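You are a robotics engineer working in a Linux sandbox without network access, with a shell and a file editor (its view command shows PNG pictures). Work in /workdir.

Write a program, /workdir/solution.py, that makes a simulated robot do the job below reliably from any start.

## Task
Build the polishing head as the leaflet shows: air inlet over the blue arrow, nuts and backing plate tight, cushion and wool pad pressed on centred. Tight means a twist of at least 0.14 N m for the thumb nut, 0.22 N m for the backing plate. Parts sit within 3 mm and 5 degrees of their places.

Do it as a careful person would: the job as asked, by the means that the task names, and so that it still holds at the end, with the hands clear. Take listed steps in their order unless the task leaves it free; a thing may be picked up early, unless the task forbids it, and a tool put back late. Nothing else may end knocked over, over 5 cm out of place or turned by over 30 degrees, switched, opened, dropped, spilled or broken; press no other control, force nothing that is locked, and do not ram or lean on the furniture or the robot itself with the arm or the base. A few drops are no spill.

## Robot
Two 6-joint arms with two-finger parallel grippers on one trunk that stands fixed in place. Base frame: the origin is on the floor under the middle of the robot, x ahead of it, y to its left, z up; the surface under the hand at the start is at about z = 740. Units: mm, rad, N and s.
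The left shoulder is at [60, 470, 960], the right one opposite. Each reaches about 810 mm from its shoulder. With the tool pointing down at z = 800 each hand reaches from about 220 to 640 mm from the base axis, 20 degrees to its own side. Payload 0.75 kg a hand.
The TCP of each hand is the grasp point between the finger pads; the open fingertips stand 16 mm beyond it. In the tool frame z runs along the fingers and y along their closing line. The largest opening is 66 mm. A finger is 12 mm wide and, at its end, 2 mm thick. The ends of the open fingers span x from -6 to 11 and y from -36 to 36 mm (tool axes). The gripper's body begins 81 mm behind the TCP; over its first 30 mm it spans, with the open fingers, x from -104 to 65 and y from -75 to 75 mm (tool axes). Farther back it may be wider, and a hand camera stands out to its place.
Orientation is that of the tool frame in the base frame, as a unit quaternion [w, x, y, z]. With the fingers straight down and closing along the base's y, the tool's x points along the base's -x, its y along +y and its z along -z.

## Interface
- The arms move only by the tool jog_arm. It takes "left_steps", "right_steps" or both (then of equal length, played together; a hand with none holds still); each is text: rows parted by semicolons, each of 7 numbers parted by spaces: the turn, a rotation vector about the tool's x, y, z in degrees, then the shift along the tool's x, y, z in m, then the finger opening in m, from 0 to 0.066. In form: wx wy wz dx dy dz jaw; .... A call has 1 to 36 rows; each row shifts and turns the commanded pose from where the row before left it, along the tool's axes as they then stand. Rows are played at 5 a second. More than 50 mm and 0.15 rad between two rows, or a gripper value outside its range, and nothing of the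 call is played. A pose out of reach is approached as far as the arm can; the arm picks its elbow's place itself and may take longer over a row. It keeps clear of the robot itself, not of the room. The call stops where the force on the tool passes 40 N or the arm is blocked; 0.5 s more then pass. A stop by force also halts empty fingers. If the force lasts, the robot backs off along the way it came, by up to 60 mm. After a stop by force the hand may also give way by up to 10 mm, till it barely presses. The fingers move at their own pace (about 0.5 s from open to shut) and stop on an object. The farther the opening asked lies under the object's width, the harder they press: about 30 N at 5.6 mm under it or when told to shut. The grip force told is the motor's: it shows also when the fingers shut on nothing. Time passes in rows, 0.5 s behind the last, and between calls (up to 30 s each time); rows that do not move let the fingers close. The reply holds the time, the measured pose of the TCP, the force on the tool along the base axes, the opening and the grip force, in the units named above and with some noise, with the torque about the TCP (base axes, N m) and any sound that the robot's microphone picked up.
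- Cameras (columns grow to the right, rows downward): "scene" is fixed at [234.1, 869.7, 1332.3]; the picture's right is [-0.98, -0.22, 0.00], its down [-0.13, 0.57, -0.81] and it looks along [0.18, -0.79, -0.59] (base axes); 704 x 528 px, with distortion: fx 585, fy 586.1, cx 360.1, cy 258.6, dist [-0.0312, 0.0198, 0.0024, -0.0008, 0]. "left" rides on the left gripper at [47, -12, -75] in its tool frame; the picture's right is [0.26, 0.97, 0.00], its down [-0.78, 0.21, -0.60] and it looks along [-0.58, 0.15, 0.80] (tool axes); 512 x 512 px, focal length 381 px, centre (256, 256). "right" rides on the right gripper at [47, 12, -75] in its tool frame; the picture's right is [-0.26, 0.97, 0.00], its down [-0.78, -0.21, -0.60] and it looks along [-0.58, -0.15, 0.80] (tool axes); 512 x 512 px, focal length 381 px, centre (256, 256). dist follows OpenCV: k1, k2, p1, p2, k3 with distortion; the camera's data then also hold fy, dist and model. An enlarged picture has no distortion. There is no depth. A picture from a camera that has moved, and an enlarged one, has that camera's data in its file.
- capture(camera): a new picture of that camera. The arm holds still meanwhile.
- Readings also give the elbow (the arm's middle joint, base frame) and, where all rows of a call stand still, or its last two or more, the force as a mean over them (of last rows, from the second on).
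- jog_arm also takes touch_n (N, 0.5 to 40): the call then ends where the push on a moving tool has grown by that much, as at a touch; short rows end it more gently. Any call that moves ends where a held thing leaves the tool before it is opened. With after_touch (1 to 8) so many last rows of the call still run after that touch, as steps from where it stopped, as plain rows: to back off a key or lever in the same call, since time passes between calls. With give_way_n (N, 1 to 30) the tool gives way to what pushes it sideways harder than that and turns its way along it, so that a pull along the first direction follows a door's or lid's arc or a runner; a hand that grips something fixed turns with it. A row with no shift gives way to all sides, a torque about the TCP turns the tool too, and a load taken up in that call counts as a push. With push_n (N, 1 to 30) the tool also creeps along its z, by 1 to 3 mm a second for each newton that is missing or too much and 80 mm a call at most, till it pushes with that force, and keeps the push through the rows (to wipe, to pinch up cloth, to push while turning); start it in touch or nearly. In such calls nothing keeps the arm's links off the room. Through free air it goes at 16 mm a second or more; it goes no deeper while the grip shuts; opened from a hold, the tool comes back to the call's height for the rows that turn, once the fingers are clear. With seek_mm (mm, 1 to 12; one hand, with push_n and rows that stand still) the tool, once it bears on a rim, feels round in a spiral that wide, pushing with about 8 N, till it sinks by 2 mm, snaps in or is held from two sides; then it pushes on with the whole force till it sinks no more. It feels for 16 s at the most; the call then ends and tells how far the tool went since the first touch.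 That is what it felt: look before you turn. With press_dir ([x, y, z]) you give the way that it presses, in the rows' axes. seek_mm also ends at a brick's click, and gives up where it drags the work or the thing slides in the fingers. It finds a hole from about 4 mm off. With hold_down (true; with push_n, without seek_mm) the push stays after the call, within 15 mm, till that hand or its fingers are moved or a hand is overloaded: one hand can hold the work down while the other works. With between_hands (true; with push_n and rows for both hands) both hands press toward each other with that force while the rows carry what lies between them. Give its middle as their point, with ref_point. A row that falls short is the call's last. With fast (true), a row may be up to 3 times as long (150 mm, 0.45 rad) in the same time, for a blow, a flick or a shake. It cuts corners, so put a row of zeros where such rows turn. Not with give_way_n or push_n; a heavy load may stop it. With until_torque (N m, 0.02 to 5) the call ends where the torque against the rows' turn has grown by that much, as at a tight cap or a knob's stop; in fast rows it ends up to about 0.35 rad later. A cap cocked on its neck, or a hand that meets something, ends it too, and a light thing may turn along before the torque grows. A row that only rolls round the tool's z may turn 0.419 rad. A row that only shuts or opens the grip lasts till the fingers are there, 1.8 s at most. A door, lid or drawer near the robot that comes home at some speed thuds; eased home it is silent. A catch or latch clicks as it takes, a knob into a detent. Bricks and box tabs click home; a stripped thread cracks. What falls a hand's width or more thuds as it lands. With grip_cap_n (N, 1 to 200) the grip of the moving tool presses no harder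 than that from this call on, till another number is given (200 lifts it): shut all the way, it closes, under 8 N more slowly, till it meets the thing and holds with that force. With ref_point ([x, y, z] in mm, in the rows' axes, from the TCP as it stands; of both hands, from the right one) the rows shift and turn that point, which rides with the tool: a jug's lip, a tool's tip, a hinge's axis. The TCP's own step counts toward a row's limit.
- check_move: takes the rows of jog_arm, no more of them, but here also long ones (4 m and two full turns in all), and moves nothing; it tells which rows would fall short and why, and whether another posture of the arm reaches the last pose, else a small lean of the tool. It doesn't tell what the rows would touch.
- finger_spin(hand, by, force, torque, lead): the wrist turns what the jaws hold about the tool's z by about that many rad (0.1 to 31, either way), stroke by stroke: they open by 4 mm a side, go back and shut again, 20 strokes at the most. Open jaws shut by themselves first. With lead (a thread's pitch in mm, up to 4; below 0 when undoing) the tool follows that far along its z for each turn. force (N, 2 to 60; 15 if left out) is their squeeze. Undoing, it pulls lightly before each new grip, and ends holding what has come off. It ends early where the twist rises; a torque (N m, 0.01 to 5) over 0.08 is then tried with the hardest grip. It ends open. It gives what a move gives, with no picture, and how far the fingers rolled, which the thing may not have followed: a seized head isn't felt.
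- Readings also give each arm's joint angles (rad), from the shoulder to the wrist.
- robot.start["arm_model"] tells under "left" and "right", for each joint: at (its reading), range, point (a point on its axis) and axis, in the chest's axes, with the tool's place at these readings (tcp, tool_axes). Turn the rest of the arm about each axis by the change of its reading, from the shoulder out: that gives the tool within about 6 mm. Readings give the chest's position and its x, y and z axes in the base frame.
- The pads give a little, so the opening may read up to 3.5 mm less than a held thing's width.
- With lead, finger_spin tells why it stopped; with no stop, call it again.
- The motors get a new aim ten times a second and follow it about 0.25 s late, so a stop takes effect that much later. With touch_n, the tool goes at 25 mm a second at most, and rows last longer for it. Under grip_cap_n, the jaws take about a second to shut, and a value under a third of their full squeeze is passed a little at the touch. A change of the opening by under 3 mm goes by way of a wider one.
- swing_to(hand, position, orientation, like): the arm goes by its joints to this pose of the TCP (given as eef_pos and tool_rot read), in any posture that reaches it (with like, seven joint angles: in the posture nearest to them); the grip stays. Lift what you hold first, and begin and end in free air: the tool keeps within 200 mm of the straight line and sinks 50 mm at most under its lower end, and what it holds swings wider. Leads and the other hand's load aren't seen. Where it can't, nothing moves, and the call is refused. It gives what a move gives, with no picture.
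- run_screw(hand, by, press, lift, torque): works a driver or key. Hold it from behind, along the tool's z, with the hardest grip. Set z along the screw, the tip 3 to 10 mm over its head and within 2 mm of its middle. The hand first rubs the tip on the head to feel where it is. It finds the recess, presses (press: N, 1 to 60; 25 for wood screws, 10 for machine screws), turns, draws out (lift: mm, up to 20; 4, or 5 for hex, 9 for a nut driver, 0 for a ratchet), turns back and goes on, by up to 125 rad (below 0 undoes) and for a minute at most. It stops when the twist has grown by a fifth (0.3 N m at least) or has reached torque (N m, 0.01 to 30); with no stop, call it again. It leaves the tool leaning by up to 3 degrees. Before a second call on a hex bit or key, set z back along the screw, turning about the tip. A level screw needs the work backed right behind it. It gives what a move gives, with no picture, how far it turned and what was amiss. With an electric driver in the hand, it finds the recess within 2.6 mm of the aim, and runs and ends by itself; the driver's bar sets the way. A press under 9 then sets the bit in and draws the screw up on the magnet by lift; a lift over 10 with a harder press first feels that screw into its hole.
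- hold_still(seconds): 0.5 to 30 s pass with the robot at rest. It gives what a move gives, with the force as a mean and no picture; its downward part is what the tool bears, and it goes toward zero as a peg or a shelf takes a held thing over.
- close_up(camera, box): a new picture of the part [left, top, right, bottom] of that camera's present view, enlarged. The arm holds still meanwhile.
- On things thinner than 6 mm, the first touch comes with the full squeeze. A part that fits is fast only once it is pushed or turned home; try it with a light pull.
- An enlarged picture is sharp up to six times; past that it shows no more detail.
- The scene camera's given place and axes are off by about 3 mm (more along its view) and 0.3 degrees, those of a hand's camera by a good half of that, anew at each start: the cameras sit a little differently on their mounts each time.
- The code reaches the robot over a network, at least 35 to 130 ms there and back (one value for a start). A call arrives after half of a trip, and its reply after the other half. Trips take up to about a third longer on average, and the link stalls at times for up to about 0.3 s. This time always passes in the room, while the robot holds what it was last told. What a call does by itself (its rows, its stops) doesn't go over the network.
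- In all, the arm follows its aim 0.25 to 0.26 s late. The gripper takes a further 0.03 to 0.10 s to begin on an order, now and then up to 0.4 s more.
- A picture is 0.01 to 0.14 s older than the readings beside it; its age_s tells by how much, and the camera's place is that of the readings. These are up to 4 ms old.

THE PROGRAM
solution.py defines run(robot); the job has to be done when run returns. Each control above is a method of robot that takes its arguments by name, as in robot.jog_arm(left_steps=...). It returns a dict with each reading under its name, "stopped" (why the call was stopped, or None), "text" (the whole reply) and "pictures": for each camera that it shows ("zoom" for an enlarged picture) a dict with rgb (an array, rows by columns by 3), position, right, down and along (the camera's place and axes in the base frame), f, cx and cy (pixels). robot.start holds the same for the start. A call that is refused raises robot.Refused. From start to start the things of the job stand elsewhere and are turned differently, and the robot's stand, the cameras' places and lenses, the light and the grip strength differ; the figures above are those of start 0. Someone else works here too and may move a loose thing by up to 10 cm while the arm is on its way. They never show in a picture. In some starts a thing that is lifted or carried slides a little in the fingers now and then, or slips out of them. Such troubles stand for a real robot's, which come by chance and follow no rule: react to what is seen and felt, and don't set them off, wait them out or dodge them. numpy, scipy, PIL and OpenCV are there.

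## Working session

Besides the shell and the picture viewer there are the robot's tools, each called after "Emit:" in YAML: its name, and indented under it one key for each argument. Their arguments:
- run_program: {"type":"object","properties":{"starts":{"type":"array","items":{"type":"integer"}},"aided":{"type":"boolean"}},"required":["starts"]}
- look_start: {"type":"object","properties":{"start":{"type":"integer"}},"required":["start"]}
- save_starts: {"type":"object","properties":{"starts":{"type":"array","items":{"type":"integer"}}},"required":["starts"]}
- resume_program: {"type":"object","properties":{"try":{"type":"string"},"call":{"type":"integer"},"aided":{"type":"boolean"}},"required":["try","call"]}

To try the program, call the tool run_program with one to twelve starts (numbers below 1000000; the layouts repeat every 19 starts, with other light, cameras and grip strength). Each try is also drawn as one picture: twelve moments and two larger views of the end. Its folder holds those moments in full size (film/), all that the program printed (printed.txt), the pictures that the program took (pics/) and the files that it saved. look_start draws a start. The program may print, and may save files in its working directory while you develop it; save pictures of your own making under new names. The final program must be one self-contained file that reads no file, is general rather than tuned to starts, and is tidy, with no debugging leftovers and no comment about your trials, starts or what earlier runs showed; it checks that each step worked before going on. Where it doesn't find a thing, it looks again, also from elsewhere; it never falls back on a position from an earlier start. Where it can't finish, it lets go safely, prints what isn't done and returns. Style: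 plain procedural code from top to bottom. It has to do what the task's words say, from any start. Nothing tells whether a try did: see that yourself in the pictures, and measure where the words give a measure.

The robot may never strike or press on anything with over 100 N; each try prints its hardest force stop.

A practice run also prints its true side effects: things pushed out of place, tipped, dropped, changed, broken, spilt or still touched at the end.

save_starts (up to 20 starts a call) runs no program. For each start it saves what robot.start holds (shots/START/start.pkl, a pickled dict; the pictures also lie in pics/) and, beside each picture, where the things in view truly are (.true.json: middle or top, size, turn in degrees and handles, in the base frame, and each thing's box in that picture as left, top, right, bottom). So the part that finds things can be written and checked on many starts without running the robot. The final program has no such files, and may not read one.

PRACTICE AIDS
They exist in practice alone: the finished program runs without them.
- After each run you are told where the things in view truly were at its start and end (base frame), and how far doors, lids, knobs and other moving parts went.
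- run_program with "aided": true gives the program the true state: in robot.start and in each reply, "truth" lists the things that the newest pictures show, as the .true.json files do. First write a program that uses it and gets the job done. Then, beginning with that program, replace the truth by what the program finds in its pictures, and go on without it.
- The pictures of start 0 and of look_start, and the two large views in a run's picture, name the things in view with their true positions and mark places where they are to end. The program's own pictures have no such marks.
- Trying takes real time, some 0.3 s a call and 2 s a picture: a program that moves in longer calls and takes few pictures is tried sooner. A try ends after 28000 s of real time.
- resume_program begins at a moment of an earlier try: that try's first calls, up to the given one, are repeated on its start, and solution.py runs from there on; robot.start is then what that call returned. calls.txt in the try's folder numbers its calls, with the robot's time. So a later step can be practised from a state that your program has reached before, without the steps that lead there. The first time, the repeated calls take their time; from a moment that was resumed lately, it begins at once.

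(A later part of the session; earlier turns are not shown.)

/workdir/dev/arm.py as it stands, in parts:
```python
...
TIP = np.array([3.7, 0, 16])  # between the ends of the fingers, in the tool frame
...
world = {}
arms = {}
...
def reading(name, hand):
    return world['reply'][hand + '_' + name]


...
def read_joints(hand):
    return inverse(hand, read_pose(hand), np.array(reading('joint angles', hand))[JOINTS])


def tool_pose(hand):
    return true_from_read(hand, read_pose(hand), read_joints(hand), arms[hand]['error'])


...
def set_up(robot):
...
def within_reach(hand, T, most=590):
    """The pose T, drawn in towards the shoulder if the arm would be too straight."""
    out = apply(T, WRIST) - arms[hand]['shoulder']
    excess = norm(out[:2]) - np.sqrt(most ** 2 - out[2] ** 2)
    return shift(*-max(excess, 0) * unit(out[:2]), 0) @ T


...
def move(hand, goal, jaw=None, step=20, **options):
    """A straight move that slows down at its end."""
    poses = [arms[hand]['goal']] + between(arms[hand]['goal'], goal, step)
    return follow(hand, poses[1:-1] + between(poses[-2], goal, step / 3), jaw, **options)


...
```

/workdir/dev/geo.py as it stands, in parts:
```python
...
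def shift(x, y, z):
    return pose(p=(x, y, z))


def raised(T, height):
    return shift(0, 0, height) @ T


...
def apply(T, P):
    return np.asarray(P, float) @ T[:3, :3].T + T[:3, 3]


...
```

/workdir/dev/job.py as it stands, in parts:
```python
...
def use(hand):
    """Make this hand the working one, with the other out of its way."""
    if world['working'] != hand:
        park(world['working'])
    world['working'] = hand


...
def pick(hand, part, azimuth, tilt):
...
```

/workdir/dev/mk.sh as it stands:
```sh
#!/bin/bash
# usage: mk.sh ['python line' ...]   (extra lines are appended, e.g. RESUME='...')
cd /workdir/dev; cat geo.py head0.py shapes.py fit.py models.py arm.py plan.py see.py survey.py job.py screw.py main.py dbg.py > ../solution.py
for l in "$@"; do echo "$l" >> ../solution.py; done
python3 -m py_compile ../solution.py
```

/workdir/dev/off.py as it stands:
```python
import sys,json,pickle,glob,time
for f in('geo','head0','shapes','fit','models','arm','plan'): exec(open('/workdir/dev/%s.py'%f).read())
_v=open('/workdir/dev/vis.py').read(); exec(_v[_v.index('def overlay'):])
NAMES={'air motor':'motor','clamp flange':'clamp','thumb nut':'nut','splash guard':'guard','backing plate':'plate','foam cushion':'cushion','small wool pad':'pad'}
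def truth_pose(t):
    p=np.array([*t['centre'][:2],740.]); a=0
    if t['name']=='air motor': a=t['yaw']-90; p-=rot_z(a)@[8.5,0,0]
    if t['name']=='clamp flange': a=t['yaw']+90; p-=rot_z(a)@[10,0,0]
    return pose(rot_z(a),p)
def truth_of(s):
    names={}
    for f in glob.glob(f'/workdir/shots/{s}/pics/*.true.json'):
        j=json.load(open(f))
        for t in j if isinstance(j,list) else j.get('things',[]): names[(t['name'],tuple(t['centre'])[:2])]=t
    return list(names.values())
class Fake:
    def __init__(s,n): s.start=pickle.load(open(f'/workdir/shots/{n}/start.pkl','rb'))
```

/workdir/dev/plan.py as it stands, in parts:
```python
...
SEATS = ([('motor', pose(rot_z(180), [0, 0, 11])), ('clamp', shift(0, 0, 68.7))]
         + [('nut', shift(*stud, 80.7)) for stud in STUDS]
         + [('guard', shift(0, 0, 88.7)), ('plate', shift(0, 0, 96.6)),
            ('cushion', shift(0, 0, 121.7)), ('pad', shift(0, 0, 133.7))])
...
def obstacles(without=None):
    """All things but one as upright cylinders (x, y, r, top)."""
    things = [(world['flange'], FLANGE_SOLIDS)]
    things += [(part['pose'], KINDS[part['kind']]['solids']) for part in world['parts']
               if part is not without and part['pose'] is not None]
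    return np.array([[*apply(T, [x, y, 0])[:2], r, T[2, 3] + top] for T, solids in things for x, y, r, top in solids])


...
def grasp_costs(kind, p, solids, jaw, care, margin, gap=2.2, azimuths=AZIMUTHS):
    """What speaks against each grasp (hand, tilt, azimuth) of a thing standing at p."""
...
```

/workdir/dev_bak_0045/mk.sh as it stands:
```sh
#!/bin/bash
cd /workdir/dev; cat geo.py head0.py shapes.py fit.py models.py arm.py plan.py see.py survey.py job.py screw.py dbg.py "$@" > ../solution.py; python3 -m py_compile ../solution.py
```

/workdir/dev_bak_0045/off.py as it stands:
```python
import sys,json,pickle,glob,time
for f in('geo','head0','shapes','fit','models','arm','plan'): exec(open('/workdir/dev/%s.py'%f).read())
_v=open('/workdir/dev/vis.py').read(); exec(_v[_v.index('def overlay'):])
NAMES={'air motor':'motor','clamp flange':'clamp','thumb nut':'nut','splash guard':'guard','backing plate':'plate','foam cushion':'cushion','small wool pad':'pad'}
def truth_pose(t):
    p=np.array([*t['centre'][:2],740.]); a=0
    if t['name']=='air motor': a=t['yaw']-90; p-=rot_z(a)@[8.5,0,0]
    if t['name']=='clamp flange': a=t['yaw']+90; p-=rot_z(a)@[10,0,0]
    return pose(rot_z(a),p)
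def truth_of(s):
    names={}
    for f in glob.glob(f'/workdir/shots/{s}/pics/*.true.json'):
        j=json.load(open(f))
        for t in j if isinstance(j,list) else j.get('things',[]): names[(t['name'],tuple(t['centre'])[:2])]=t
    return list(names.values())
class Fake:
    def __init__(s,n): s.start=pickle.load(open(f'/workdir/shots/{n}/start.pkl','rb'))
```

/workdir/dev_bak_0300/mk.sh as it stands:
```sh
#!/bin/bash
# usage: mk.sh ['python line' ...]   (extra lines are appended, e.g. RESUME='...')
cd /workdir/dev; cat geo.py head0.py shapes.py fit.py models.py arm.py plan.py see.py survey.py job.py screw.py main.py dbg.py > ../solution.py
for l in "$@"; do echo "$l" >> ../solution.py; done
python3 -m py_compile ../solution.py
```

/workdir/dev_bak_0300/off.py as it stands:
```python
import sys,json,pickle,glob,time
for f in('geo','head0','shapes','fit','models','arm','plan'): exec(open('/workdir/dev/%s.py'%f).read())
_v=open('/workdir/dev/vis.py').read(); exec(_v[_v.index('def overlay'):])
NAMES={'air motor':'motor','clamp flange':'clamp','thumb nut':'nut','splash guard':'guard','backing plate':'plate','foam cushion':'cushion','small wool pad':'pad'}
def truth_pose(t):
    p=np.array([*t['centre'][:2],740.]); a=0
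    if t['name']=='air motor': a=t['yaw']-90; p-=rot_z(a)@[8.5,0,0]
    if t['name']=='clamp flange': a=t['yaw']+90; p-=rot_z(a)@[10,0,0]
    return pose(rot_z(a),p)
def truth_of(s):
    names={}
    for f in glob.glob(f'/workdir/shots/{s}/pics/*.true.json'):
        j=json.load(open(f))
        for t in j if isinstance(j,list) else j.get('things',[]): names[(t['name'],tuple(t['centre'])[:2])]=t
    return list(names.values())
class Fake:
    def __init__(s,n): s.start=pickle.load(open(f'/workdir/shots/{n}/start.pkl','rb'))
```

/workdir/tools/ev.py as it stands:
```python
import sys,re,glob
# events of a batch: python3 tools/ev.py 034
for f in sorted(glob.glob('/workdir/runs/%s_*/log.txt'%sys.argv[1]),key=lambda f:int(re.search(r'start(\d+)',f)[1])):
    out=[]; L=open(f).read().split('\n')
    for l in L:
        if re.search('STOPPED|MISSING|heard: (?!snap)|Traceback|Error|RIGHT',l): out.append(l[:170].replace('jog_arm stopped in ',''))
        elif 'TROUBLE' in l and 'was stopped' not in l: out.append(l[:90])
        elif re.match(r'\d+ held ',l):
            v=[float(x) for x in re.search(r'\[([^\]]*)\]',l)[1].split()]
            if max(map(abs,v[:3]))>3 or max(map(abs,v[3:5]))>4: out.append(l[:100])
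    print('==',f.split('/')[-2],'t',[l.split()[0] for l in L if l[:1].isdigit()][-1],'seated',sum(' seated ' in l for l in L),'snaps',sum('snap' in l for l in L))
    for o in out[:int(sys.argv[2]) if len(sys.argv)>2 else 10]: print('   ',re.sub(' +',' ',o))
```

Emit:
run_program:
  starts: [19,20,21,22,23,24,25,26,27,28,29,30]
  aided: true

```text
start 19: the program ran to its end; ended at 818 s after 666 calls; force stops 0; side effects: none; picture: runs/034_start19/film.png
truly, at the start (base frame, mm): air motor middle [595.0, 296.0, 788.0], turned -120.0 degrees; clamp flange middle [343.0, 428.0, 749.0], turned -47.0 degrees; splash guard middle [317.0, 284.0, 748.0], turned 69.0 degrees; thumb nut middle [366.0, 161.0, 747.0], turned 175.0 degrees; thumb nut middle [440.0, 11.0, 747.0], turned 155.0 degrees; thumb nut middle [304.0, 158.0, 747.0], turned -136.0 degrees; backing plate middle [477.0, -209.0, 755.0], turned -76.0 degrees; foam cushion middle [590.0, -146.0, 746.0], turned -163.0 degrees; small wool pad middle [538.0, -5.0, 749.0], turned 167.0 degrees; mounting flange middle [490.0, 170.0, 786.0], turned -90.0 degrees
truly, at the end (base frame, mm): air motor middle [482.0, 170.0, 799.0], turned -90.0 degrees; clamp flange middle [501.0, 170.0, 818.0], turned -90.0 degrees; splash guard middle [491.0, 170.0, 837.0], turned 39.0 degrees; thumb nut middle [471.0, 205.0, 828.0], turned -175.0 degrees; thumb nut middle [531.0, 170.0, 828.0], turned -172.0 degrees; thumb nut middle [471.0, 135.0, 828.0], turned -115.0 degrees; backing plate middle [491.0, 170.0, 852.0], turned -15.0 degrees; foam cushion middle [491.0, 170.0, 873.0], turned -111.0 degrees; small wool pad middle [491.0, 170.0, 888.0], turned 178.0 degrees; test amplifier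 middle [555.0, -885.0, 790.0], turned -90.0 degrees
The polishing head is built.

start 20: the program ran to its end; ended at 1072 s after 837 calls; force stops 0; side effects: none; picture: runs/034_start20/film.png
truly, at the start (base frame, mm): air motor middle [341.0, 15.0, 788.0], turned 120.0 degrees; clamp flange middle [329.0, 203.0, 749.0], turned -56.0 degrees; splash guard middle [586.0, 220.0, 748.0], turned -94.0 degrees; thumb nut middle [477.0, 124.0, 747.0], turned -136.0 degrees; thumb nut middle [558.0, 68.0, 747.0], turned 41.0 degrees; thumb nut middle [458.0, -391.0, 747.0], turned -45.0 degrees; backing plate middle [485.0, -306.0, 755.0], turned -155.0 degrees; foam cushion middle [263.0, -196.0, 746.0], turned -78.0 degrees; small wool pad middle [620.0, -163.0, 749.0], turned -95.0 degrees; mounting flange middle [490.0, -80.0, 786.0], turned -90.0 degrees
truly, at the end (base frame, mm): air motor middle [482.0, -79.0, 799.0], turned -90.0 degrees; clamp flange middle [500.0, -79.0, 818.0], turned -90.0 degrees; splash guard middle [491.0, -79.0, 837.0], turned -125.0 degrees; thumb nut middle [470.0, -45.0, 828.0], turned 100.0 degrees; thumb nut middle [530.0, -79.0, 828.0], turned -75.0 degrees; thumb nut middle [470.0, -114.0, 828.0], turned -16.0 degrees; backing plate middle [491.0, -79.0, 852.0], turned -135.0 degrees; foam cushion middle [491.0, -79.0, 873.0], turned -167.0 degrees; small wool pad middle [491.0, -79.0, 888.0], turned -84.0 degrees
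Setback: the nut is not where it was
Setback: the fingers landed on something
Setback: the nut sits badly
The polishing head is built.

start 21: the program ran to its end; ended at 846 s after 644 calls; force stops 0; side effects: none; picture: runs/034_start21/film.png
truly, at the start (base frame, mm): air motor middle [491.0, -222.0, 788.0], turned -45.0 degrees; clamp flange middle [638.0, 165.0, 749.0], turned -54.0 degrees; splash guard middle [454.0, 194.0, 748.0], turned -96.0 degrees; thumb nut middle [588.0, -179.0, 747.0], turned -146.0 degrees; thumb nut middle [487.0, 77.0, 747.0], turned -175.0 degrees; thumb nut middle [350.0, -42.0, 747.0], turned 170.0 degrees; backing plate middle [381.0, -124.0, 755.0], turned 25.0 degrees; foam cushion middle [281.0, -135.0, 746.0], turned -95.0 degrees; small wool pad middle [393.0, -380.0, 749.0], turned 90.0 degrees; mounting flange middle [490.0, -80.0, 786.0], turned -90.0 degrees
truly, at the end (base frame, mm): air motor middle [481.0, -80.0, 799.0], turned -89.0 degrees; clamp flange middle [485.0, -89.0, 818.0], turned 150.0 degrees; splash guard middle [490.0, -80.0, 837.0], turned -125.0 degrees; thumb nut middle [530.0, -80.0, 828.0], turned -147.0 degrees; thumb nut middle [470.0, -46.0, 828.0], turned -126.0 degrees; thumb nut middle [470.0, -115.0, 828.0], turned 149.0 degrees; backing plate middle [490.0, -80.0, 852.0], turned 28.0 degrees; foam cushion middle [490.0, -80.0, 873.0], turned -53.0 degrees; small wool pad middle [490.0, -80.0, 888.0], turned 41.0 degrees
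The polishing head is built.

start 22: the program ran to its end; ended at 599 s after 451 calls; force stops 1, the hardest at 40 N; side effects: none; picture: runs/034_start22/film.png
truly, at the start (base frame, mm): air motor middle [626.0, 87.0, 788.0], turned 156.0 degrees; clamp flange middle [377.0, 371.0, 749.0], turned 93.0 degrees; splash guard middle [741.0, 380.0, 748.0], turned 34.0 degrees; thumb nut middle [456.0, -220.0, 747.0], turned 58.0 degrees; thumb nut middle [391.0, 292.0, 747.0], turned -108.0 degrees; thumb nut middle [298.0, -46.0, 747.0], turned -2.0 degrees; backing plate middle [608.0, 282.0, 755.0], turned 94.0 degrees; foam cushion middle [522.0, -67.0, 746.0], turned -112.0 degrees; small wool pad middle [538.0, -182.0, 749.0], turned 85.0 degrees; mounting flange middle [490.0, 120.0, 786.0], turned -90.0 degrees
truly, at the end (base frame, mm): air motor middle [582.0, 125.0, 790.0], turned 161.0 degrees; clamp flange middle [379.0, 372.0, 749.0], turned 92.0 degrees; splash guard middle [741.0, 380.0, 748.0], turned 33.0 degrees; thumb nut middle [456.0, -220.0, 747.0], turned 59.0 degrees; thumb nut middle [392.0, 291.0, 747.0], turned -107.0 degrees; thumb nut middle [300.0, -45.0, 747.0], turned -1.0 degrees; backing plate middle [607.0, 282.0, 755.0], turned 93.0 degrees; foam cushion middle [523.0, -67.0, 746.0], turned -112.0 degrees; small wool pad middle [536.0, -182.0, 749.0], turned 86.0 degrees
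Setback: the left arm was stopped: stopped in row 9 (left hand): the arm was blocked; the commanded pose is now the measured one
While backing off: the left arm was stopped: stopped in row 8 (left hand): the force on the tool passed its limit at 40 N (the readings are from after the stop); the commanded pose is now the measured one
While backing off: the left arm was stopped: stopped in row 8 (left hand): the arm was blocked; the commanded pose is now the measured one
While backing off: the left arm was stopped: stopped in row 8 (left hand): the arm was blocked; the commanded pose is now the measured one
While backing off: the left arm was stopped: stopped in row 10 (left hand): the arm was blocked; the commanded pose is now the measured one
Setback: the motor is not where it was
The polishing head is built.

start 23: the program ran to its end; ended at 752 s after 642 calls; force stops 0; side effects: none; picture: runs/034_start23/film.png
truly, at the start (base frame, mm): air motor middle [346.0, 194.0, 788.0], turned 13.0 degrees; clamp flange middle [421.0, 434.0, 749.0], turned -58.0 degrees; splash guard middle [611.0, 218.0, 748.0], turned -133.0 degrees; thumb nut middle [381.0, 115.0, 747.0], turned -173.0 degrees; thumb nut middle [567.0, 81.0, 747.0], turned -134.0 degrees; thumb nut middle [431.0, -15.0, 747.0], turned -107.0 degrees; backing plate middle [545.0, 339.0, 755.0], turned -9.0 degrees; foam cushion middle [573.0, 3.0, 746.0], turned 57.0 degrees; small wool pad middle [472.0, -115.0, 749.0], turned 2.0 degrees; mounting flange middle [490.0, 170.0, 786.0], turned -90.0 degrees; leaflet middle [774.0, 162.0, 873.0], turned -91.0 degrees
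truly, at the end (base frame, mm): air motor middle [482.0, 170.0, 799.0], turned -90.0 degrees; clamp flange middle [500.0, 170.0, 818.0], turned -90.0 degrees; splash guard middle [491.0, 170.0, 837.0], turned -113.0 degrees; thumb nut middle [470.0, 135.0, 828.0], turned -164.0 degrees; thumb nut middle [530.0, 170.0, 828.0], turned -154.0 degrees; thumb nut middle [470.0, 205.0, 828.0], turned -87.0 degrees; backing plate middle [491.0, 170.0, 852.0], turned -18.0 degrees; foam cushion middle [491.0, 170.0, 873.0], turned 18.0 degrees; small wool pad middle [491.0, 170.0, 888.0], turned 52.0 degrees; test amplifier middle [555.0, -885.0, 790.0], turned -90.0 degrees
The polishing head is built.

start 24: the program ran to its end; ended at 806 s after 675 calls; force stops 0; side effects: none; picture: runs/034_start24/film.png
truly, at the start (base frame, mm): air motor middle [300.0, 241.0, 788.0], turned 54.0 degrees; clamp flange middle [313.0, 72.0, 749.0], turned -138.0 degrees; splash guard middle [457.0, 356.0, 748.0], turned -54.0 degrees; thumb nut middle [522.0, -140.0, 747.0], turned 135.0 degrees; thumb nut middle [568.0, -79.0, 747.0], turned 174.0 degrees; thumb nut middle [528.0, -93.0, 747.0], turned 30.0 degrees; backing plate middle [590.0, -204.0, 755.0], turned 122.0 degrees; foam cushion middle [480.0, -454.0, 746.0], turned -87.0 degrees; small wool pad middle [380.0, -105.0, 749.0], turned 113.0 degrees; mounting flange middle [490.0, 20.0, 786.0], turned -90.0 degrees
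truly, at the end (base frame, mm): air motor middle [481.0, 20.0, 799.0], turned -90.0 degrees; clamp flange middle [500.0, 20.0, 818.0], turned -90.0 degrees; splash guard middle [490.0, 19.0, 837.0], turned -163.0 degrees; thumb nut middle [470.0, -14.0, 828.0], turned 145.0 degrees; thumb nut middle [470.0, 55.0, 828.0], turned -37.0 degrees; backing plate middle [490.0, 20.0, 852.0], turned -175.0 degrees; foam cushion middle [490.0, 20.0, 873.0], turned -118.0 degrees; small wool pad middle [490.0, 20.0, 888.0], turned 123.0 degrees
The polishing head is built.

start 25: the program ran to its end; ended at 930 s after 718 calls; force stops 0; side effects: none; picture: runs/034_start25/film.png
truly, at the start (base frame, mm): air motor middle [602.0, 255.0, 788.0], turned -121.0 degrees; clamp flange middle [454.0, 395.0, 749.0], turned -85.0 degrees; splash guard middle [338.0, 227.0, 748.0], turned 103.0 degrees; thumb nut middle [455.0, -68.0, 747.0], turned 22.0 degrees; thumb nut middle [344.0, 52.0, 747.0], turned -140.0 degrees; thumb nut middle [379.0, -137.0, 747.0], turned 65.0 degrees; backing plate middle [540.0, -252.0, 755.0], turned 19.0 degrees; foam cushion middle [613.0, 9.0, 746.0], turned -7.0 degrees; small wool pad middle [518.0, -167.0, 749.0], turned -76.0 degrees; mounting flange middle [490.0, 120.0, 786.0], turned -90.0 degrees; leaflet middle [790.0, 102.0, 873.0], turned -90.0 degrees
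truly, at the end (base frame, mm): air motor middle [482.0, 119.0, 799.0], turned -90.0 degrees; clamp flange middle [500.0, 119.0, 818.0], turned -90.0 degrees; splash guard middle [490.0, 119.0, 837.0], turned 83.0 degrees; thumb nut middle [530.0, 120.0, 828.0], turned 62.0 degrees; thumb nut middle [470.0, 154.0, 828.0], turned -118.0 degrees; thumb nut middle [470.0, 85.0, 828.0], turned 109.0 degrees; backing plate middle [491.0, 119.0, 852.0], turned 77.0 degrees; foam cushion middle [491.0, 119.0, 873.0], turned 53.0 degrees; small wool pad middle [491.0, 119.0, 888.0], turned -27.0 degrees
Setback: the clamp is not where it was
The polishing head is built.

start 26: the program ran to its end; ended at 823 s after 644 calls; force stops 1, the hardest at 40 N; side effects: none; picture: runs/034_start26/film.png
truly, at the start (base frame, mm): air motor middle [440.0, 247.0, 788.0], turned 129.0 degrees; clamp flange middle [457.0, 417.0, 749.0], turned 75.0 degrees; splash guard middle [578.0, 407.0, 748.0], turned 177.0 degrees; thumb nut middle [310.0, 237.0, 747.0], turned 85.0 degrees; thumb nut middle [522.0, -54.0, 747.0], turned -7.0 degrees; thumb nut middle [588.0, -19.0, 747.0], turned 50.0 degrees; backing plate middle [401.0, -34.0, 755.0], turned -35.0 degrees; foam cushion middle [618.0, 55.0, 746.0], turned 177.0 degrees; small wool pad middle [567.0, -179.0, 749.0], turned 89.0 degrees; mounting flange middle [490.0, 120.0, 786.0], turned -90.0 degrees
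truly, at the end (base frame, mm): air motor middle [480.0, 119.0, 803.0], turned -89.0 degrees; clamp flange middle [481.0, 128.0, 823.0], turned 30.0 degrees; splash guard middle [484.0, 119.0, 842.0], turned -144.0 degrees; thumb nut middle [466.0, 85.0, 831.0], turned 76.0 degrees; thumb nut middle [466.0, 154.0, 831.0], turned 27.0 degrees; thumb nut middle [688.0, 138.0, 747.0], turned 165.0 degrees; backing plate middle [483.0, 119.0, 856.0], turned -14.0 degrees; foam cushion middle [615.0, 57.0, 746.0], turned 177.0 degrees; small wool pad middle [567.0, -179.0, 749.0], turned 89.0 degrees
Setback: the fingers landed on something
While backing off: the left arm was stopped: stopped in row 11 (left hand): the force on the tool passed its limit at 40 N (the readings are from after the stop); the commanded pose is now the measured one
While backing off: the left arm was stopped: stopped in row 9 (left hand): the arm was blocked (hand on something outside); the commanded pose is now the measured one
While backing off: the left arm was stopped: stopped in row 11 (left hand): the arm was blocked; the commanded pose is now the measured one
Setback: the work is not where it was
The polishing head is built.

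start 27: the program ran to its end; ended at 856 s after 677 calls; force stops 0; side effects: none; picture: runs/034_start27/film.png
truly, at the start (base frame, mm): air motor middle [590.0, -59.0, 788.0], turned 145.0 degrees; clamp flange middle [663.0, 388.0, 749.0], turned -121.0 degrees; splash guard middle [345.0, 72.0, 748.0], turned 84.0 degrees; thumb nut middle [484.0, -111.0, 747.0], turned -125.0 degrees; thumb nut middle [493.0, -180.0, 747.0], turned 84.0 degrees; thumb nut middle [628.0, -203.0, 747.0], turned -68.0 degrees; backing plate middle [534.0, 209.0, 755.0], turned 155.0 degrees; foam cushion middle [405.0, -37.0, 746.0], turned -15.0 degrees; small wool pad middle [303.0, -102.0, 749.0], turned 108.0 degrees; mounting flange middle [490.0, 70.0, 786.0], turned -90.0 degrees
truly, at the end (base frame, mm): air motor middle [482.0, 71.0, 799.0], turned -90.0 degrees; clamp flange middle [485.0, 62.0, 818.0], turned 150.0 degrees; splash guard middle [490.0, 71.0, 837.0], turned 135.0 degrees; thumb nut middle [470.0, 105.0, 828.0], turned -93.0 degrees; thumb nut middle [471.0, 36.0, 828.0], turned 156.0 degrees; thumb nut middle [530.0, 70.0, 828.0], turned 45.0 degrees; backing plate middle [490.0, 70.0, 852.0], turned 149.0 degrees; foam cushion middle [490.0, 70.0, 873.0], turned 24.0 degrees; small wool pad middle [490.0, 70.0, 888.0], turned 139.0 degrees
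The polishing head is built.

start 28: the program ran to its end; ended at 861 s after 666 calls; force stops 0; side effects: none; picture: runs/034_start28/film.png
truly, at the start (base frame, mm): air motor middle [415.0, 348.0, 788.0], turned 6.0 degrees; clamp flange middle [609.0, 176.0, 749.0], turned -176.0 degrees; splash guard middle [525.0, 309.0, 748.0], turned -98.0 degrees; thumb nut middle [608.0, 76.0, 747.0], turned 101.0 degrees; thumb nut middle [397.0, -28.0, 747.0], turned -63.0 degrees; thumb nut middle [507.0, 241.0, 747.0], turned -43.0 degrees; backing plate middle [475.0, -18.0, 755.0], turned -83.0 degrees; foam cushion middle [615.0, -127.0, 746.0], turned -58.0 degrees; small wool pad middle [505.0, -224.0, 749.0], turned -53.0 degrees; mounting flange middle [490.0, 120.0, 786.0], turned -90.0 degrees
truly, at the end (base frame, mm): air motor middle [481.0, 120.0, 799.0], turned -90.0 degrees; clamp flange middle [484.0, 111.0, 818.0], turned 150.0 degrees; splash guard middle [489.0, 120.0, 837.0], turned -138.0 degrees; thumb nut middle [530.0, 120.0, 828.0], turned 160.0 degrees; thumb nut middle [470.0, 154.0, 828.0], turned -42.0 degrees; thumb nut middle [470.0, 85.0, 828.0], turned -13.0 degrees; backing plate middle [490.0, 120.0, 852.0], turned -72.0 degrees; foam cushion middle [490.0, 120.0, 873.0], turned 12.0 degrees; small wool pad middle [490.0, 120.0, 888.0], turned -1.0 degrees
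Setback: the fingers landed on something
The polishing head is built.

start 29: the program ran to its end; ended at 852 s after 683 calls; force stops 0; side effects: none; picture: runs/034_start29/film.png
truly, at the start (base frame, mm): air motor middle [342.0, 68.0, 788.0], turned -136.0 degrees; clamp flange middle [544.0, 322.0, 749.0], turned 176.0 degrees; splash guard middle [430.0, 280.0, 748.0], turned 116.0 degrees; thumb nut middle [512.0, -84.0, 747.0], turned 8.0 degrees; thumb nut middle [562.0, 205.0, 747.0], turned -48.0 degrees; thumb nut middle [380.0, -189.0, 747.0], turned -68.0 degrees; backing plate middle [514.0, 4.0, 755.0], turned 75.0 degrees; foam cushion middle [506.0, -230.0, 746.0], turned -116.0 degrees; small wool pad middle [440.0, -102.0, 749.0], turned -165.0 degrees; mounting flange middle [490.0, 120.0, 786.0], turned -90.0 degrees; leaflet middle [780.0, 204.0, 873.0], turned -82.0 degrees
truly, at the end (base frame, mm): air motor middle [481.0, 120.0, 799.0], turned -90.0 degrees; clamp flange middle [485.0, 112.0, 818.0], turned 150.0 degrees; splash guard middle [490.0, 120.0, 837.0], turned 85.0 degrees; thumb nut middle [530.0, 120.0, 828.0], turned 44.0 degrees; thumb nut middle [470.0, 155.0, 828.0], turned -129.0 degrees; thumb nut middle [470.0, 85.0, 828.0], turned -31.0 degrees; backing plate middle [490.0, 120.0, 852.0], turned 65.0 degrees; foam cushion middle [490.0, 120.0, 873.0], turned -70.0 degrees; small wool pad middle [490.0, 120.0, 888.0], turned -163.0 degrees
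The polishing head is built.

start 30: the program ran to its end; ended at 948 s after 760 calls; force stops 0; side effects: none; picture: runs/034_start30/film.png
truly, at the start (base frame, mm): air motor middle [361.0, 54.0, 788.0], turned 17.0 degrees; clamp flange middle [605.0, 258.0, 749.0], turned 160.0 degrees; splash guard middle [342.0, 224.0, 748.0], turned -47.0 degrees; thumb nut middle [538.0, -64.0, 747.0], turned 84.0 degrees; thumb nut middle [556.0, 167.0, 747.0], turned -83.0 degrees; thumb nut middle [590.0, 74.0, 747.0], turned -61.0 degrees; backing plate middle [618.0, 141.0, 755.0], turned 146.0 degrees; foam cushion middle [430.0, -125.0, 746.0], turned 175.0 degrees; small wool pad middle [561.0, -181.0, 749.0], turned 26.0 degrees; mounting flange middle [490.0, 70.0, 786.0], turned -90.0 degrees; leaflet middle [793.0, 94.0, 873.0], turned -93.0 degrees
truly, at the end (base frame, mm): air motor middle [482.0, 69.0, 799.0], turned -91.0 degrees; clamp flange middle [486.0, 61.0, 818.0], turned 150.0 degrees; splash guard middle [490.0, 69.0, 837.0], turned 1.0 degrees; thumb nut middle [471.0, 35.0, 828.0], turned 76.0 degrees; thumb nut middle [470.0, 104.0, 828.0], turned -40.0 degrees; backing plate middle [491.0, 69.0, 852.0], turned 127.0 degrees; foam cushion middle [491.0, 69.0, 873.0], turned -144.0 degrees; small wool pad middle [491.0, 69.0, 888.0], turned 70.0 degrees
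Setback: the nut is not where it was
The polishing head is built.
```

```bash
cd /workdir; python3 tools/ev.py 034 7; for s in 26 28 20; do echo "-- $s"; grep -B12 -m1 "TROUBLE the fingers landed" runs/034_start$s/log.txt | grep -E "LEG|reach|pick" | cut -c1-170 | sed 's/np.int64//g'; grep -B30 -m1 "TROUBLE the fingers landed" runs/034_start$s/log.txt | grep LEG | tail -1| sed 's/np.int64//g'; done; grep -B9 "sits badly" runs/034_start20/log.txt | cut -c1-140
```

```text
== 034_start19 t 809 seated 9 snaps 2
    680 held cushion 0.94 50.3 [ 1.36 0.06 3.97 -0.52 0.25 0.21]
    731 held cushion 0.92 50.2 [ 0.44 -0.06 4.31 -0.08 0.22 -0. ]
== 034_start20 t 1062 seated 10 snaps 2
    392 TROUBLE the nut is not where it was
    461 TROUBLE the fingers landed on something
    648 TROUBLE the nut sits badly
    972 held cushion 0.93 50.4 [ 1.48 0.06 8.04 -0.29 0.11 0.15]
== 034_start21 t 835 seated 9 snaps 2
== 034_start22 t 590 seated 0 snaps 0
    216 STOPPED row 9 (left hand): the arm was blocked; the commanded pose is no | 22.1 [614.53 80.34 822.36]
    220 STOPPED row 8 (left hand): the force on the tool passed its limit at 40 | 22.1 [601.17 89.63 811.67]
    224 STOPPED row 8 (left hand): the arm was blocked; the commanded pose is no | 22.1 [588.56 100.15 806.95]
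    228 STOPPED row 8 (left hand): the arm was blocked; the commanded pose is no | 22.3 [578.35 108.79 803.83]
    232 STOPPED row 10 (left hand): the arm was blocked; the commanded pose is n | 22.3 [566.63 121.44 816.75]
    236 TROUBLE the motor is not where it was
== 034_start23 t 743 seated 9 snaps 2
    289 held clamp 0.56 32.3 [ 0.51 -0.32 4.43 1.57 0.92 -1.42]
== 034_start24 t 795 seated 9 snaps 2
    426 held nut 0.96 18.3 [-0.1 -0.02 -0.33 -0.23 5.24 0.15]
== 034_start25 t 920 seated 9 snaps 2
    275 TROUBLE the clamp is not where it was
== 034_start26 t 814 seated 7 snaps 0
    690 TROUBLE the fingers landed on something
    694 STOPPED row 11 (left hand): the force on the tool passed its limit at 40 | 65.5 [616.23 60.69 772.58]
    698 STOPPED row 9 (left hand): the arm was blocked (hand on something outsid | 65.5 [603.02 64.88 779.04]
    702 STOPPED row 11 (left hand): the arm was blocked; the commanded pose is n | 65.5 [594.03 72.22 799.87]
    734 TROUBLE the work is not where it was
== 034_start27 t 846 seated 9 snaps 2
    757 held cushion 0.92 50.4 [-0.58 3.49 -1.27 -0.36 0.11 0.06]
    765 held cushion 0.95 50.4 [ 0.67 -0.07 3.58 0.75 -0.13 -0.1 ]
== 034_start28 t 851 seated 9 snaps 2
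    601 TROUBLE the fingers landed on something
== 034_start29 t 842 seated 9 snaps 2
== 034_start30 t 938 seated 9 snaps 2
    444 TROUBLE the nut is not where it was
-- 26
676 LEG cushion {'hand': 'left', 'tilt': (36), 'azimuth': (320), 'turn': (40), 'spot': None, 'cost': np.float64(39.014639593460664)}
682 pick cushion 0.9 [ 1.24  0.57 -2.16 -0.04 -0.    0.  ]
688    reach [ 0.65  2.79 -2.42 -0.22 -0.06  0.03] [-3.4, 0.2, 3.2]
689    reach [-0.78  2.15 -4.91  0.03  0.24 -0.07] [1.1, -4.7, 2.6]
690    reach [-0.99  1.53 -5.5  -0.01  0.14 -0.06] [1.1, -4.5, 3.9]
676 LEG cushion {'hand': 'left', 'tilt': (36), 'azimuth': (320), 'turn': (40), 'spot': None, 'cost': np.float64(39.014639593460664)}
-- 28
581 LEG cushion {'hand': 'right', 'tilt': (24), 'azimuth': (30), 'turn': (50), 'spot': array([320.  ,  60.  , 742.57]), 'cost': np.float64(7.18407
595 pick cushion 0.87 [ 2.55  2.01 -1.37 -0.12 -0.12  0.  ]
600    reach [-1.19 -1.38 -3.25 -0.24  0.45  0.1 ] [-0.2, 0.3, 0.3]
601    reach [-1.5  -1.05 -5.54 -0.09  0.49 -0.09] [-6.2, -3.9, 1.5]
581 LEG cushion {'hand': 'right', 'tilt': (24), 'azimuth': (30), 'turn': (50), 'spot': array([320.  ,  60.  , 742.57]), 'cost': np.float64(7.184078550879464)}
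-- 20
440 LEG nut {'hand': 'left', 'tilt': (32), 'azimuth': (330), 'turn': (280), 'spot': array([380.  ,   0.  , 741.31]), 'cost': np.float64(8.55154104
454 pick nut 0.9 [ 0.72  2.5   0.37 -0.02  0.04 -0.  ]
460    reach [-2.3   0.18 -4.91  0.01  0.32 -0.15] [-5.1, 3.8, 1.1]
461    reach [-1.81  0.99 -5.71 -0.01  0.32 -0.05] [0.8, -0.1, 1.7]
440 LEG nut {'hand': 'left', 'tilt': (32), 'azimuth': (330), 'turn': (280), 'spot': array([380.  ,   0.  , 741.31]), 'cost': np.float64(8.551541040849859)}
639    low -0.2 [-0.4   0.74 -0.51 -0.19  0.08  0.12] [-3.8, 5.1, 7.3]
640    low -1.7 [-0.61  0.92 -2.   -0.27  0.15  0.15] [-7.4, 9.5, 6.8]
641    low -3.2 [-0.61  0.92 -3.5  -0.27  0.15  0.15] [-5.2, 6.9, 7.1]
642    low -4.7 [-0.87  1.11 -4.25  0.04  0.37 -0.05] [-2.8, 3.8, 9.7]
642 rest nut -0.45
644 open [-0.15  1.43 -2.2  -0.3   0.01  0.01] [0.3, 0.0, -1.0]
     fit 80 call 485 0.55 n498 [ 1.23  0.39 -1.98 -0.11 -0.09 -0.31]
     fit 81 call 487 0.84 n101 [-1.39 -1.82  1.53 -0.52  0.22 -0.  ]
648 seated nut 0.84 [-1.39 -1.82  1.53 -0.52  0.22 -0.  ] [([470.0, -45.0, 828.0], 158.0, 0)]
648 TROUBLE the nut sits badly
```

```bash
cd /workdir/dev; grep -m2 "STEP 20\|LEG" ../runs/034_start22/log.txt | sed 's/np.int64//g'; cat > x3.py <<'E'
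RESUME='/workdir/runs/034_start22/ck_20.pkl'
def mount(part):
    hand='left'; use(hand); pick(hand,part,300,36)
    def show(): print(np.degrees(arms[hand]['aim']-read_joints(hand)).round(1), np.degrees(read_joints(hand)).round(0), apply(tool_pose(hand),TIP).round(0), reading('force',hand), reading('torque',hand))
    show()
    for k in range(9):
        try: move(hand,within_reach(hand,raised(arms[hand]['goal'],12)),step=5)
        except Trouble as t: print(t)
        show()
    raise SystemExit
E
./mk.sh "$(cat x3.py)"
```

```text
183 STEP 20 put on the motor calls 129 cpu 16
183 LEG motor {'hand': 'left', 'tilt': (36), 'azimuth': (310), 'turn': (50), 'spot': array([380. ,   0. , 741.7]), 'cost': np.float64(8.181278996388778)}
```

```bash
cd /workdir/dev; sed -i 's/pick(hand,part,300,36)/pick(hand,part,310,36)/' x3.py; ./mk.sh "$(cat x3.py)"
```

```text
(no output)
```

Emit:
resume_program:
  try: "034_start22"
  call: 129

```text
start 22: the program ran to its end; ended at 226 s after 31 calls; force stops 0; side effects: ph motor is still touched; picture: runs/035_start22/film.png
truly, at the start (base frame, mm): air motor middle [626.0, 87.0, 788.0], turned 156.0 degrees; clamp flange middle [377.0, 371.0, 749.0], turned 93.0 degrees; splash guard middle [741.0, 380.0, 748.0], turned 34.0 degrees; thumb nut middle [456.0, -220.0, 747.0], turned 58.0 degrees; thumb nut middle [391.0, 292.0, 747.0], turned -108.0 degrees; thumb nut middle [298.0, -46.0, 747.0], turned -2.0 degrees; backing plate middle [608.0, 282.0, 755.0], turned 94.0 degrees; foam cushion middle [522.0, -67.0, 746.0], turned -112.0 degrees; small wool pad middle [538.0, -182.0, 749.0], turned 85.0 degrees; mounting flange middle [490.0, 120.0, 786.0], turned -90.0 degrees
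truly, at the end (base frame, mm): air motor middle [609.0, 99.0, 824.0], turned 156.0 degrees; clamp flange middle [377.0, 371.0, 749.0], turned 93.0 degrees; splash guard middle [741.0, 380.0, 748.0], turned 34.0 degrees; thumb nut middle [456.0, -220.0, 747.0], turned 58.0 degrees; thumb nut middle [391.0, 292.0, 747.0], turned -108.0 degrees; thumb nut middle [298.0, -46.0, 747.0], turned -2.0 degrees; backing plate middle [608.0, 282.0, 755.0], turned 94.0 degrees; foam cushion middle [522.0, -67.0, 746.0], turned -112.0 degrees; small wool pad middle [538.0, -182.0, 749.0], turned 85.0 degrees; mounting flange middle [490.0, 120.0, 786.0], turned -90.0 degrees; leaflet middle [797.0, 36.0, 873.0], turned -84.0 degrees
[ 0.1 -4.2  0.9 -0.1 -1.3  0.1] [ 32.  58.  48.  14.  43. -28.] [619.  76. 806.] [5.5, -2.8, -9.1] [-0.1, -0.06, 0.06]
[ 0.1 -4.9  0.2 -0.1 -0.8  0.3] [ 32.  58.  48.  14.  44. -27.] [616.  77. 807.] [13.0, -8.0, -10.7] [-0.05, -0.04, 0.02]
[ 0.1 -5.6  0.3  0.4 -0.7 -0.5] [ 32.  58.  47.  13.  46. -26.] [617.  79. 810.] [14.4, -9.8, -13.8] [-0.06, -0.05, -0.01]
[ 0.1 -6.2  0.1  0.2 -0.5 -0.2] [ 32.  58.  46.  13.  47. -25.] [616.  79. 814.] [16.0, -9.1, -12.2] [-0.1, -0.06, 0.03]
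[ 0.1 -6.8 -0.   0.2 -0.5 -0.1] [ 32.  58.  45.  12.  49. -25.] [614.  80. 818.] [19.9, -11.6, -14.7] [-0.12, -0.09, 0.04]
the left arm was stopped: stopped in row 5 (left hand): the arm was blocked; the commanded pose is now the measured one
[0. 0. 0. 0. 0. 0.] [ 32.  57.  44.  12.  51. -24.] [614.  80. 824.] [0.0, 0.1, -2.5] [-0.12, -0.14, 0.01]
[ 0.  -2.7 -0.3  0.2 -0.1  0. ] [ 32.  57.  44.  12.  52. -24.] [611.  82. 825.] [4.0, -2.8, -7.0] [-0.09, -0.08, 0.0]
[ 0.  -3.4  0.1  0.1 -0.3  0.2] [ 32.  57.  42.  11.  54. -24.] [612.  82. 834.] [15.2, -9.2, -8.5] [-0.06, -0.04, 0.01]
[ 0.  -4.  -0.9  0.3  0.5 -0.2] [ 32.  57.  42.  11.  55. -23.] [610.  84. 833.] [19.3, -11.2, -10.6] [-0.1, -0.06, 0.04]
[ 0.  -4.4 -1.5  0.3  0.6 -0.2] [ 32.  57.  41.  11.  57. -22.] [608.  85. 837.] [17.1, -9.9, -10.7] [-0.08, -0.07, 0.0]
```

```bash
cd /workdir/dev; cat > /tmp/map.py <<'E'
exec(open('/workdir/dev/off.py').read())
set_up(Fake(0))
rows={}
for fy in (120,70,20,-80):
    F=shift(490,fy,740)
    parts=[dict(kind=k,pose=F@raised(T,-6 if k=='nut' else -5 if k=='plate' else 0)) for k,T in SEATS[:-1]]
    world.update(flange=F,parts=parts,furniture=np.zeros((0,4)))
    S=obstacles()
    for x in (680,660,640,620,600,585,560,490,420,395,370):
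        r=''
        for y in range(fy+120,fy-121,-30):
            if max(abs(x-490),abs(y-fy))<94: r+='   .'; continue
            r+='%4d'%min(999,grasp_costs(sys.argv[1],np.array([x,y,740.]),S,66,0.3,10).min())
        rows.setdefault(x,[]).append(r)
for x,r in rows.items(): print(x,' |'.join(r))
E
time python3 /tmp/map.py pad
```

```text
680    0   0   1   1   2   8 522 583 598 |   0   1   1   5 515 540 596 594 528 |   1   3  10 528 594 596 539 514   5 | 539 596 594 528  10   3   1   1   0
660    0   0   0   0   1   2   9 531 564 |   0   0   1   1   6 515 560 529  10 |   1   1   3  11 531 541 515   4   1 | 515 542 540  10   3   1   1   0   0
640    0   0   0   0   0   1   3  10 524 |   0   0   0   1   2  13 535  11   3 |   0   1   1   4 108 518   5   1   1 |   5 517 117   8   1   1   0   0   0
620    0   0   0   0   1   2   3   3   9 |   0   0   0   1   8  45 115   4   1 |   0   0   1   3 101   9   2   1   0 |   1   6  54  40   8   1   0   0   0
600    0   0   0   2   5  53  20   1   3 |   0   0   0   2  48  95  43   1   1 |   0   0   2  12  77  44  12   0   0 |   1   2  47  60  46   2   0   0   0
585    0   0   0  62  95 102  94   3   1 |   0   0   4  76 104 105  86   2   0 |   0   1  63  76 108  78  86   1   0 |   0   3  91 104 102  76   2   0   0
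560    0   .   .   .   .   .   .   .   1 |   0   .   .   .   .   .   .   .   0 |   0   .   .   .   .   .   .   .   0 |   0   .   .   .   .   .   .   .   0
490    0   .   .   .   .   .   .   .   0 |   0   .   .   .   .   .   .   .   0 |   0   .   .   .   .   .   .   .   0 |   0   .   .   .   .   .   .   .   0
420    0   .   .   .   .   .   .   .   0 |   0   .   .   .   .   .   .   .   0 |   0   .   .   .   .   .   .   .   0 |   0   .   .   .   .   .   .   .   0
395    0   0   0   0   0   0   0   0   0 |   0   0   0   0   0   0   0   0   0 |   0   0   0   0   0   0   0   0   0 |   0   0   0   0   0   0   0   0   0
370    0   0   0   0   0   0   0   0   0 |   0   0   0   0   0   0   0   0   0 |   0   0   0   0   0   0   0   0   0 |   0   0   0   0   0   0   0   0   0
real	0m19.592s
user	0m18.060s
sys	0m1.687s
```

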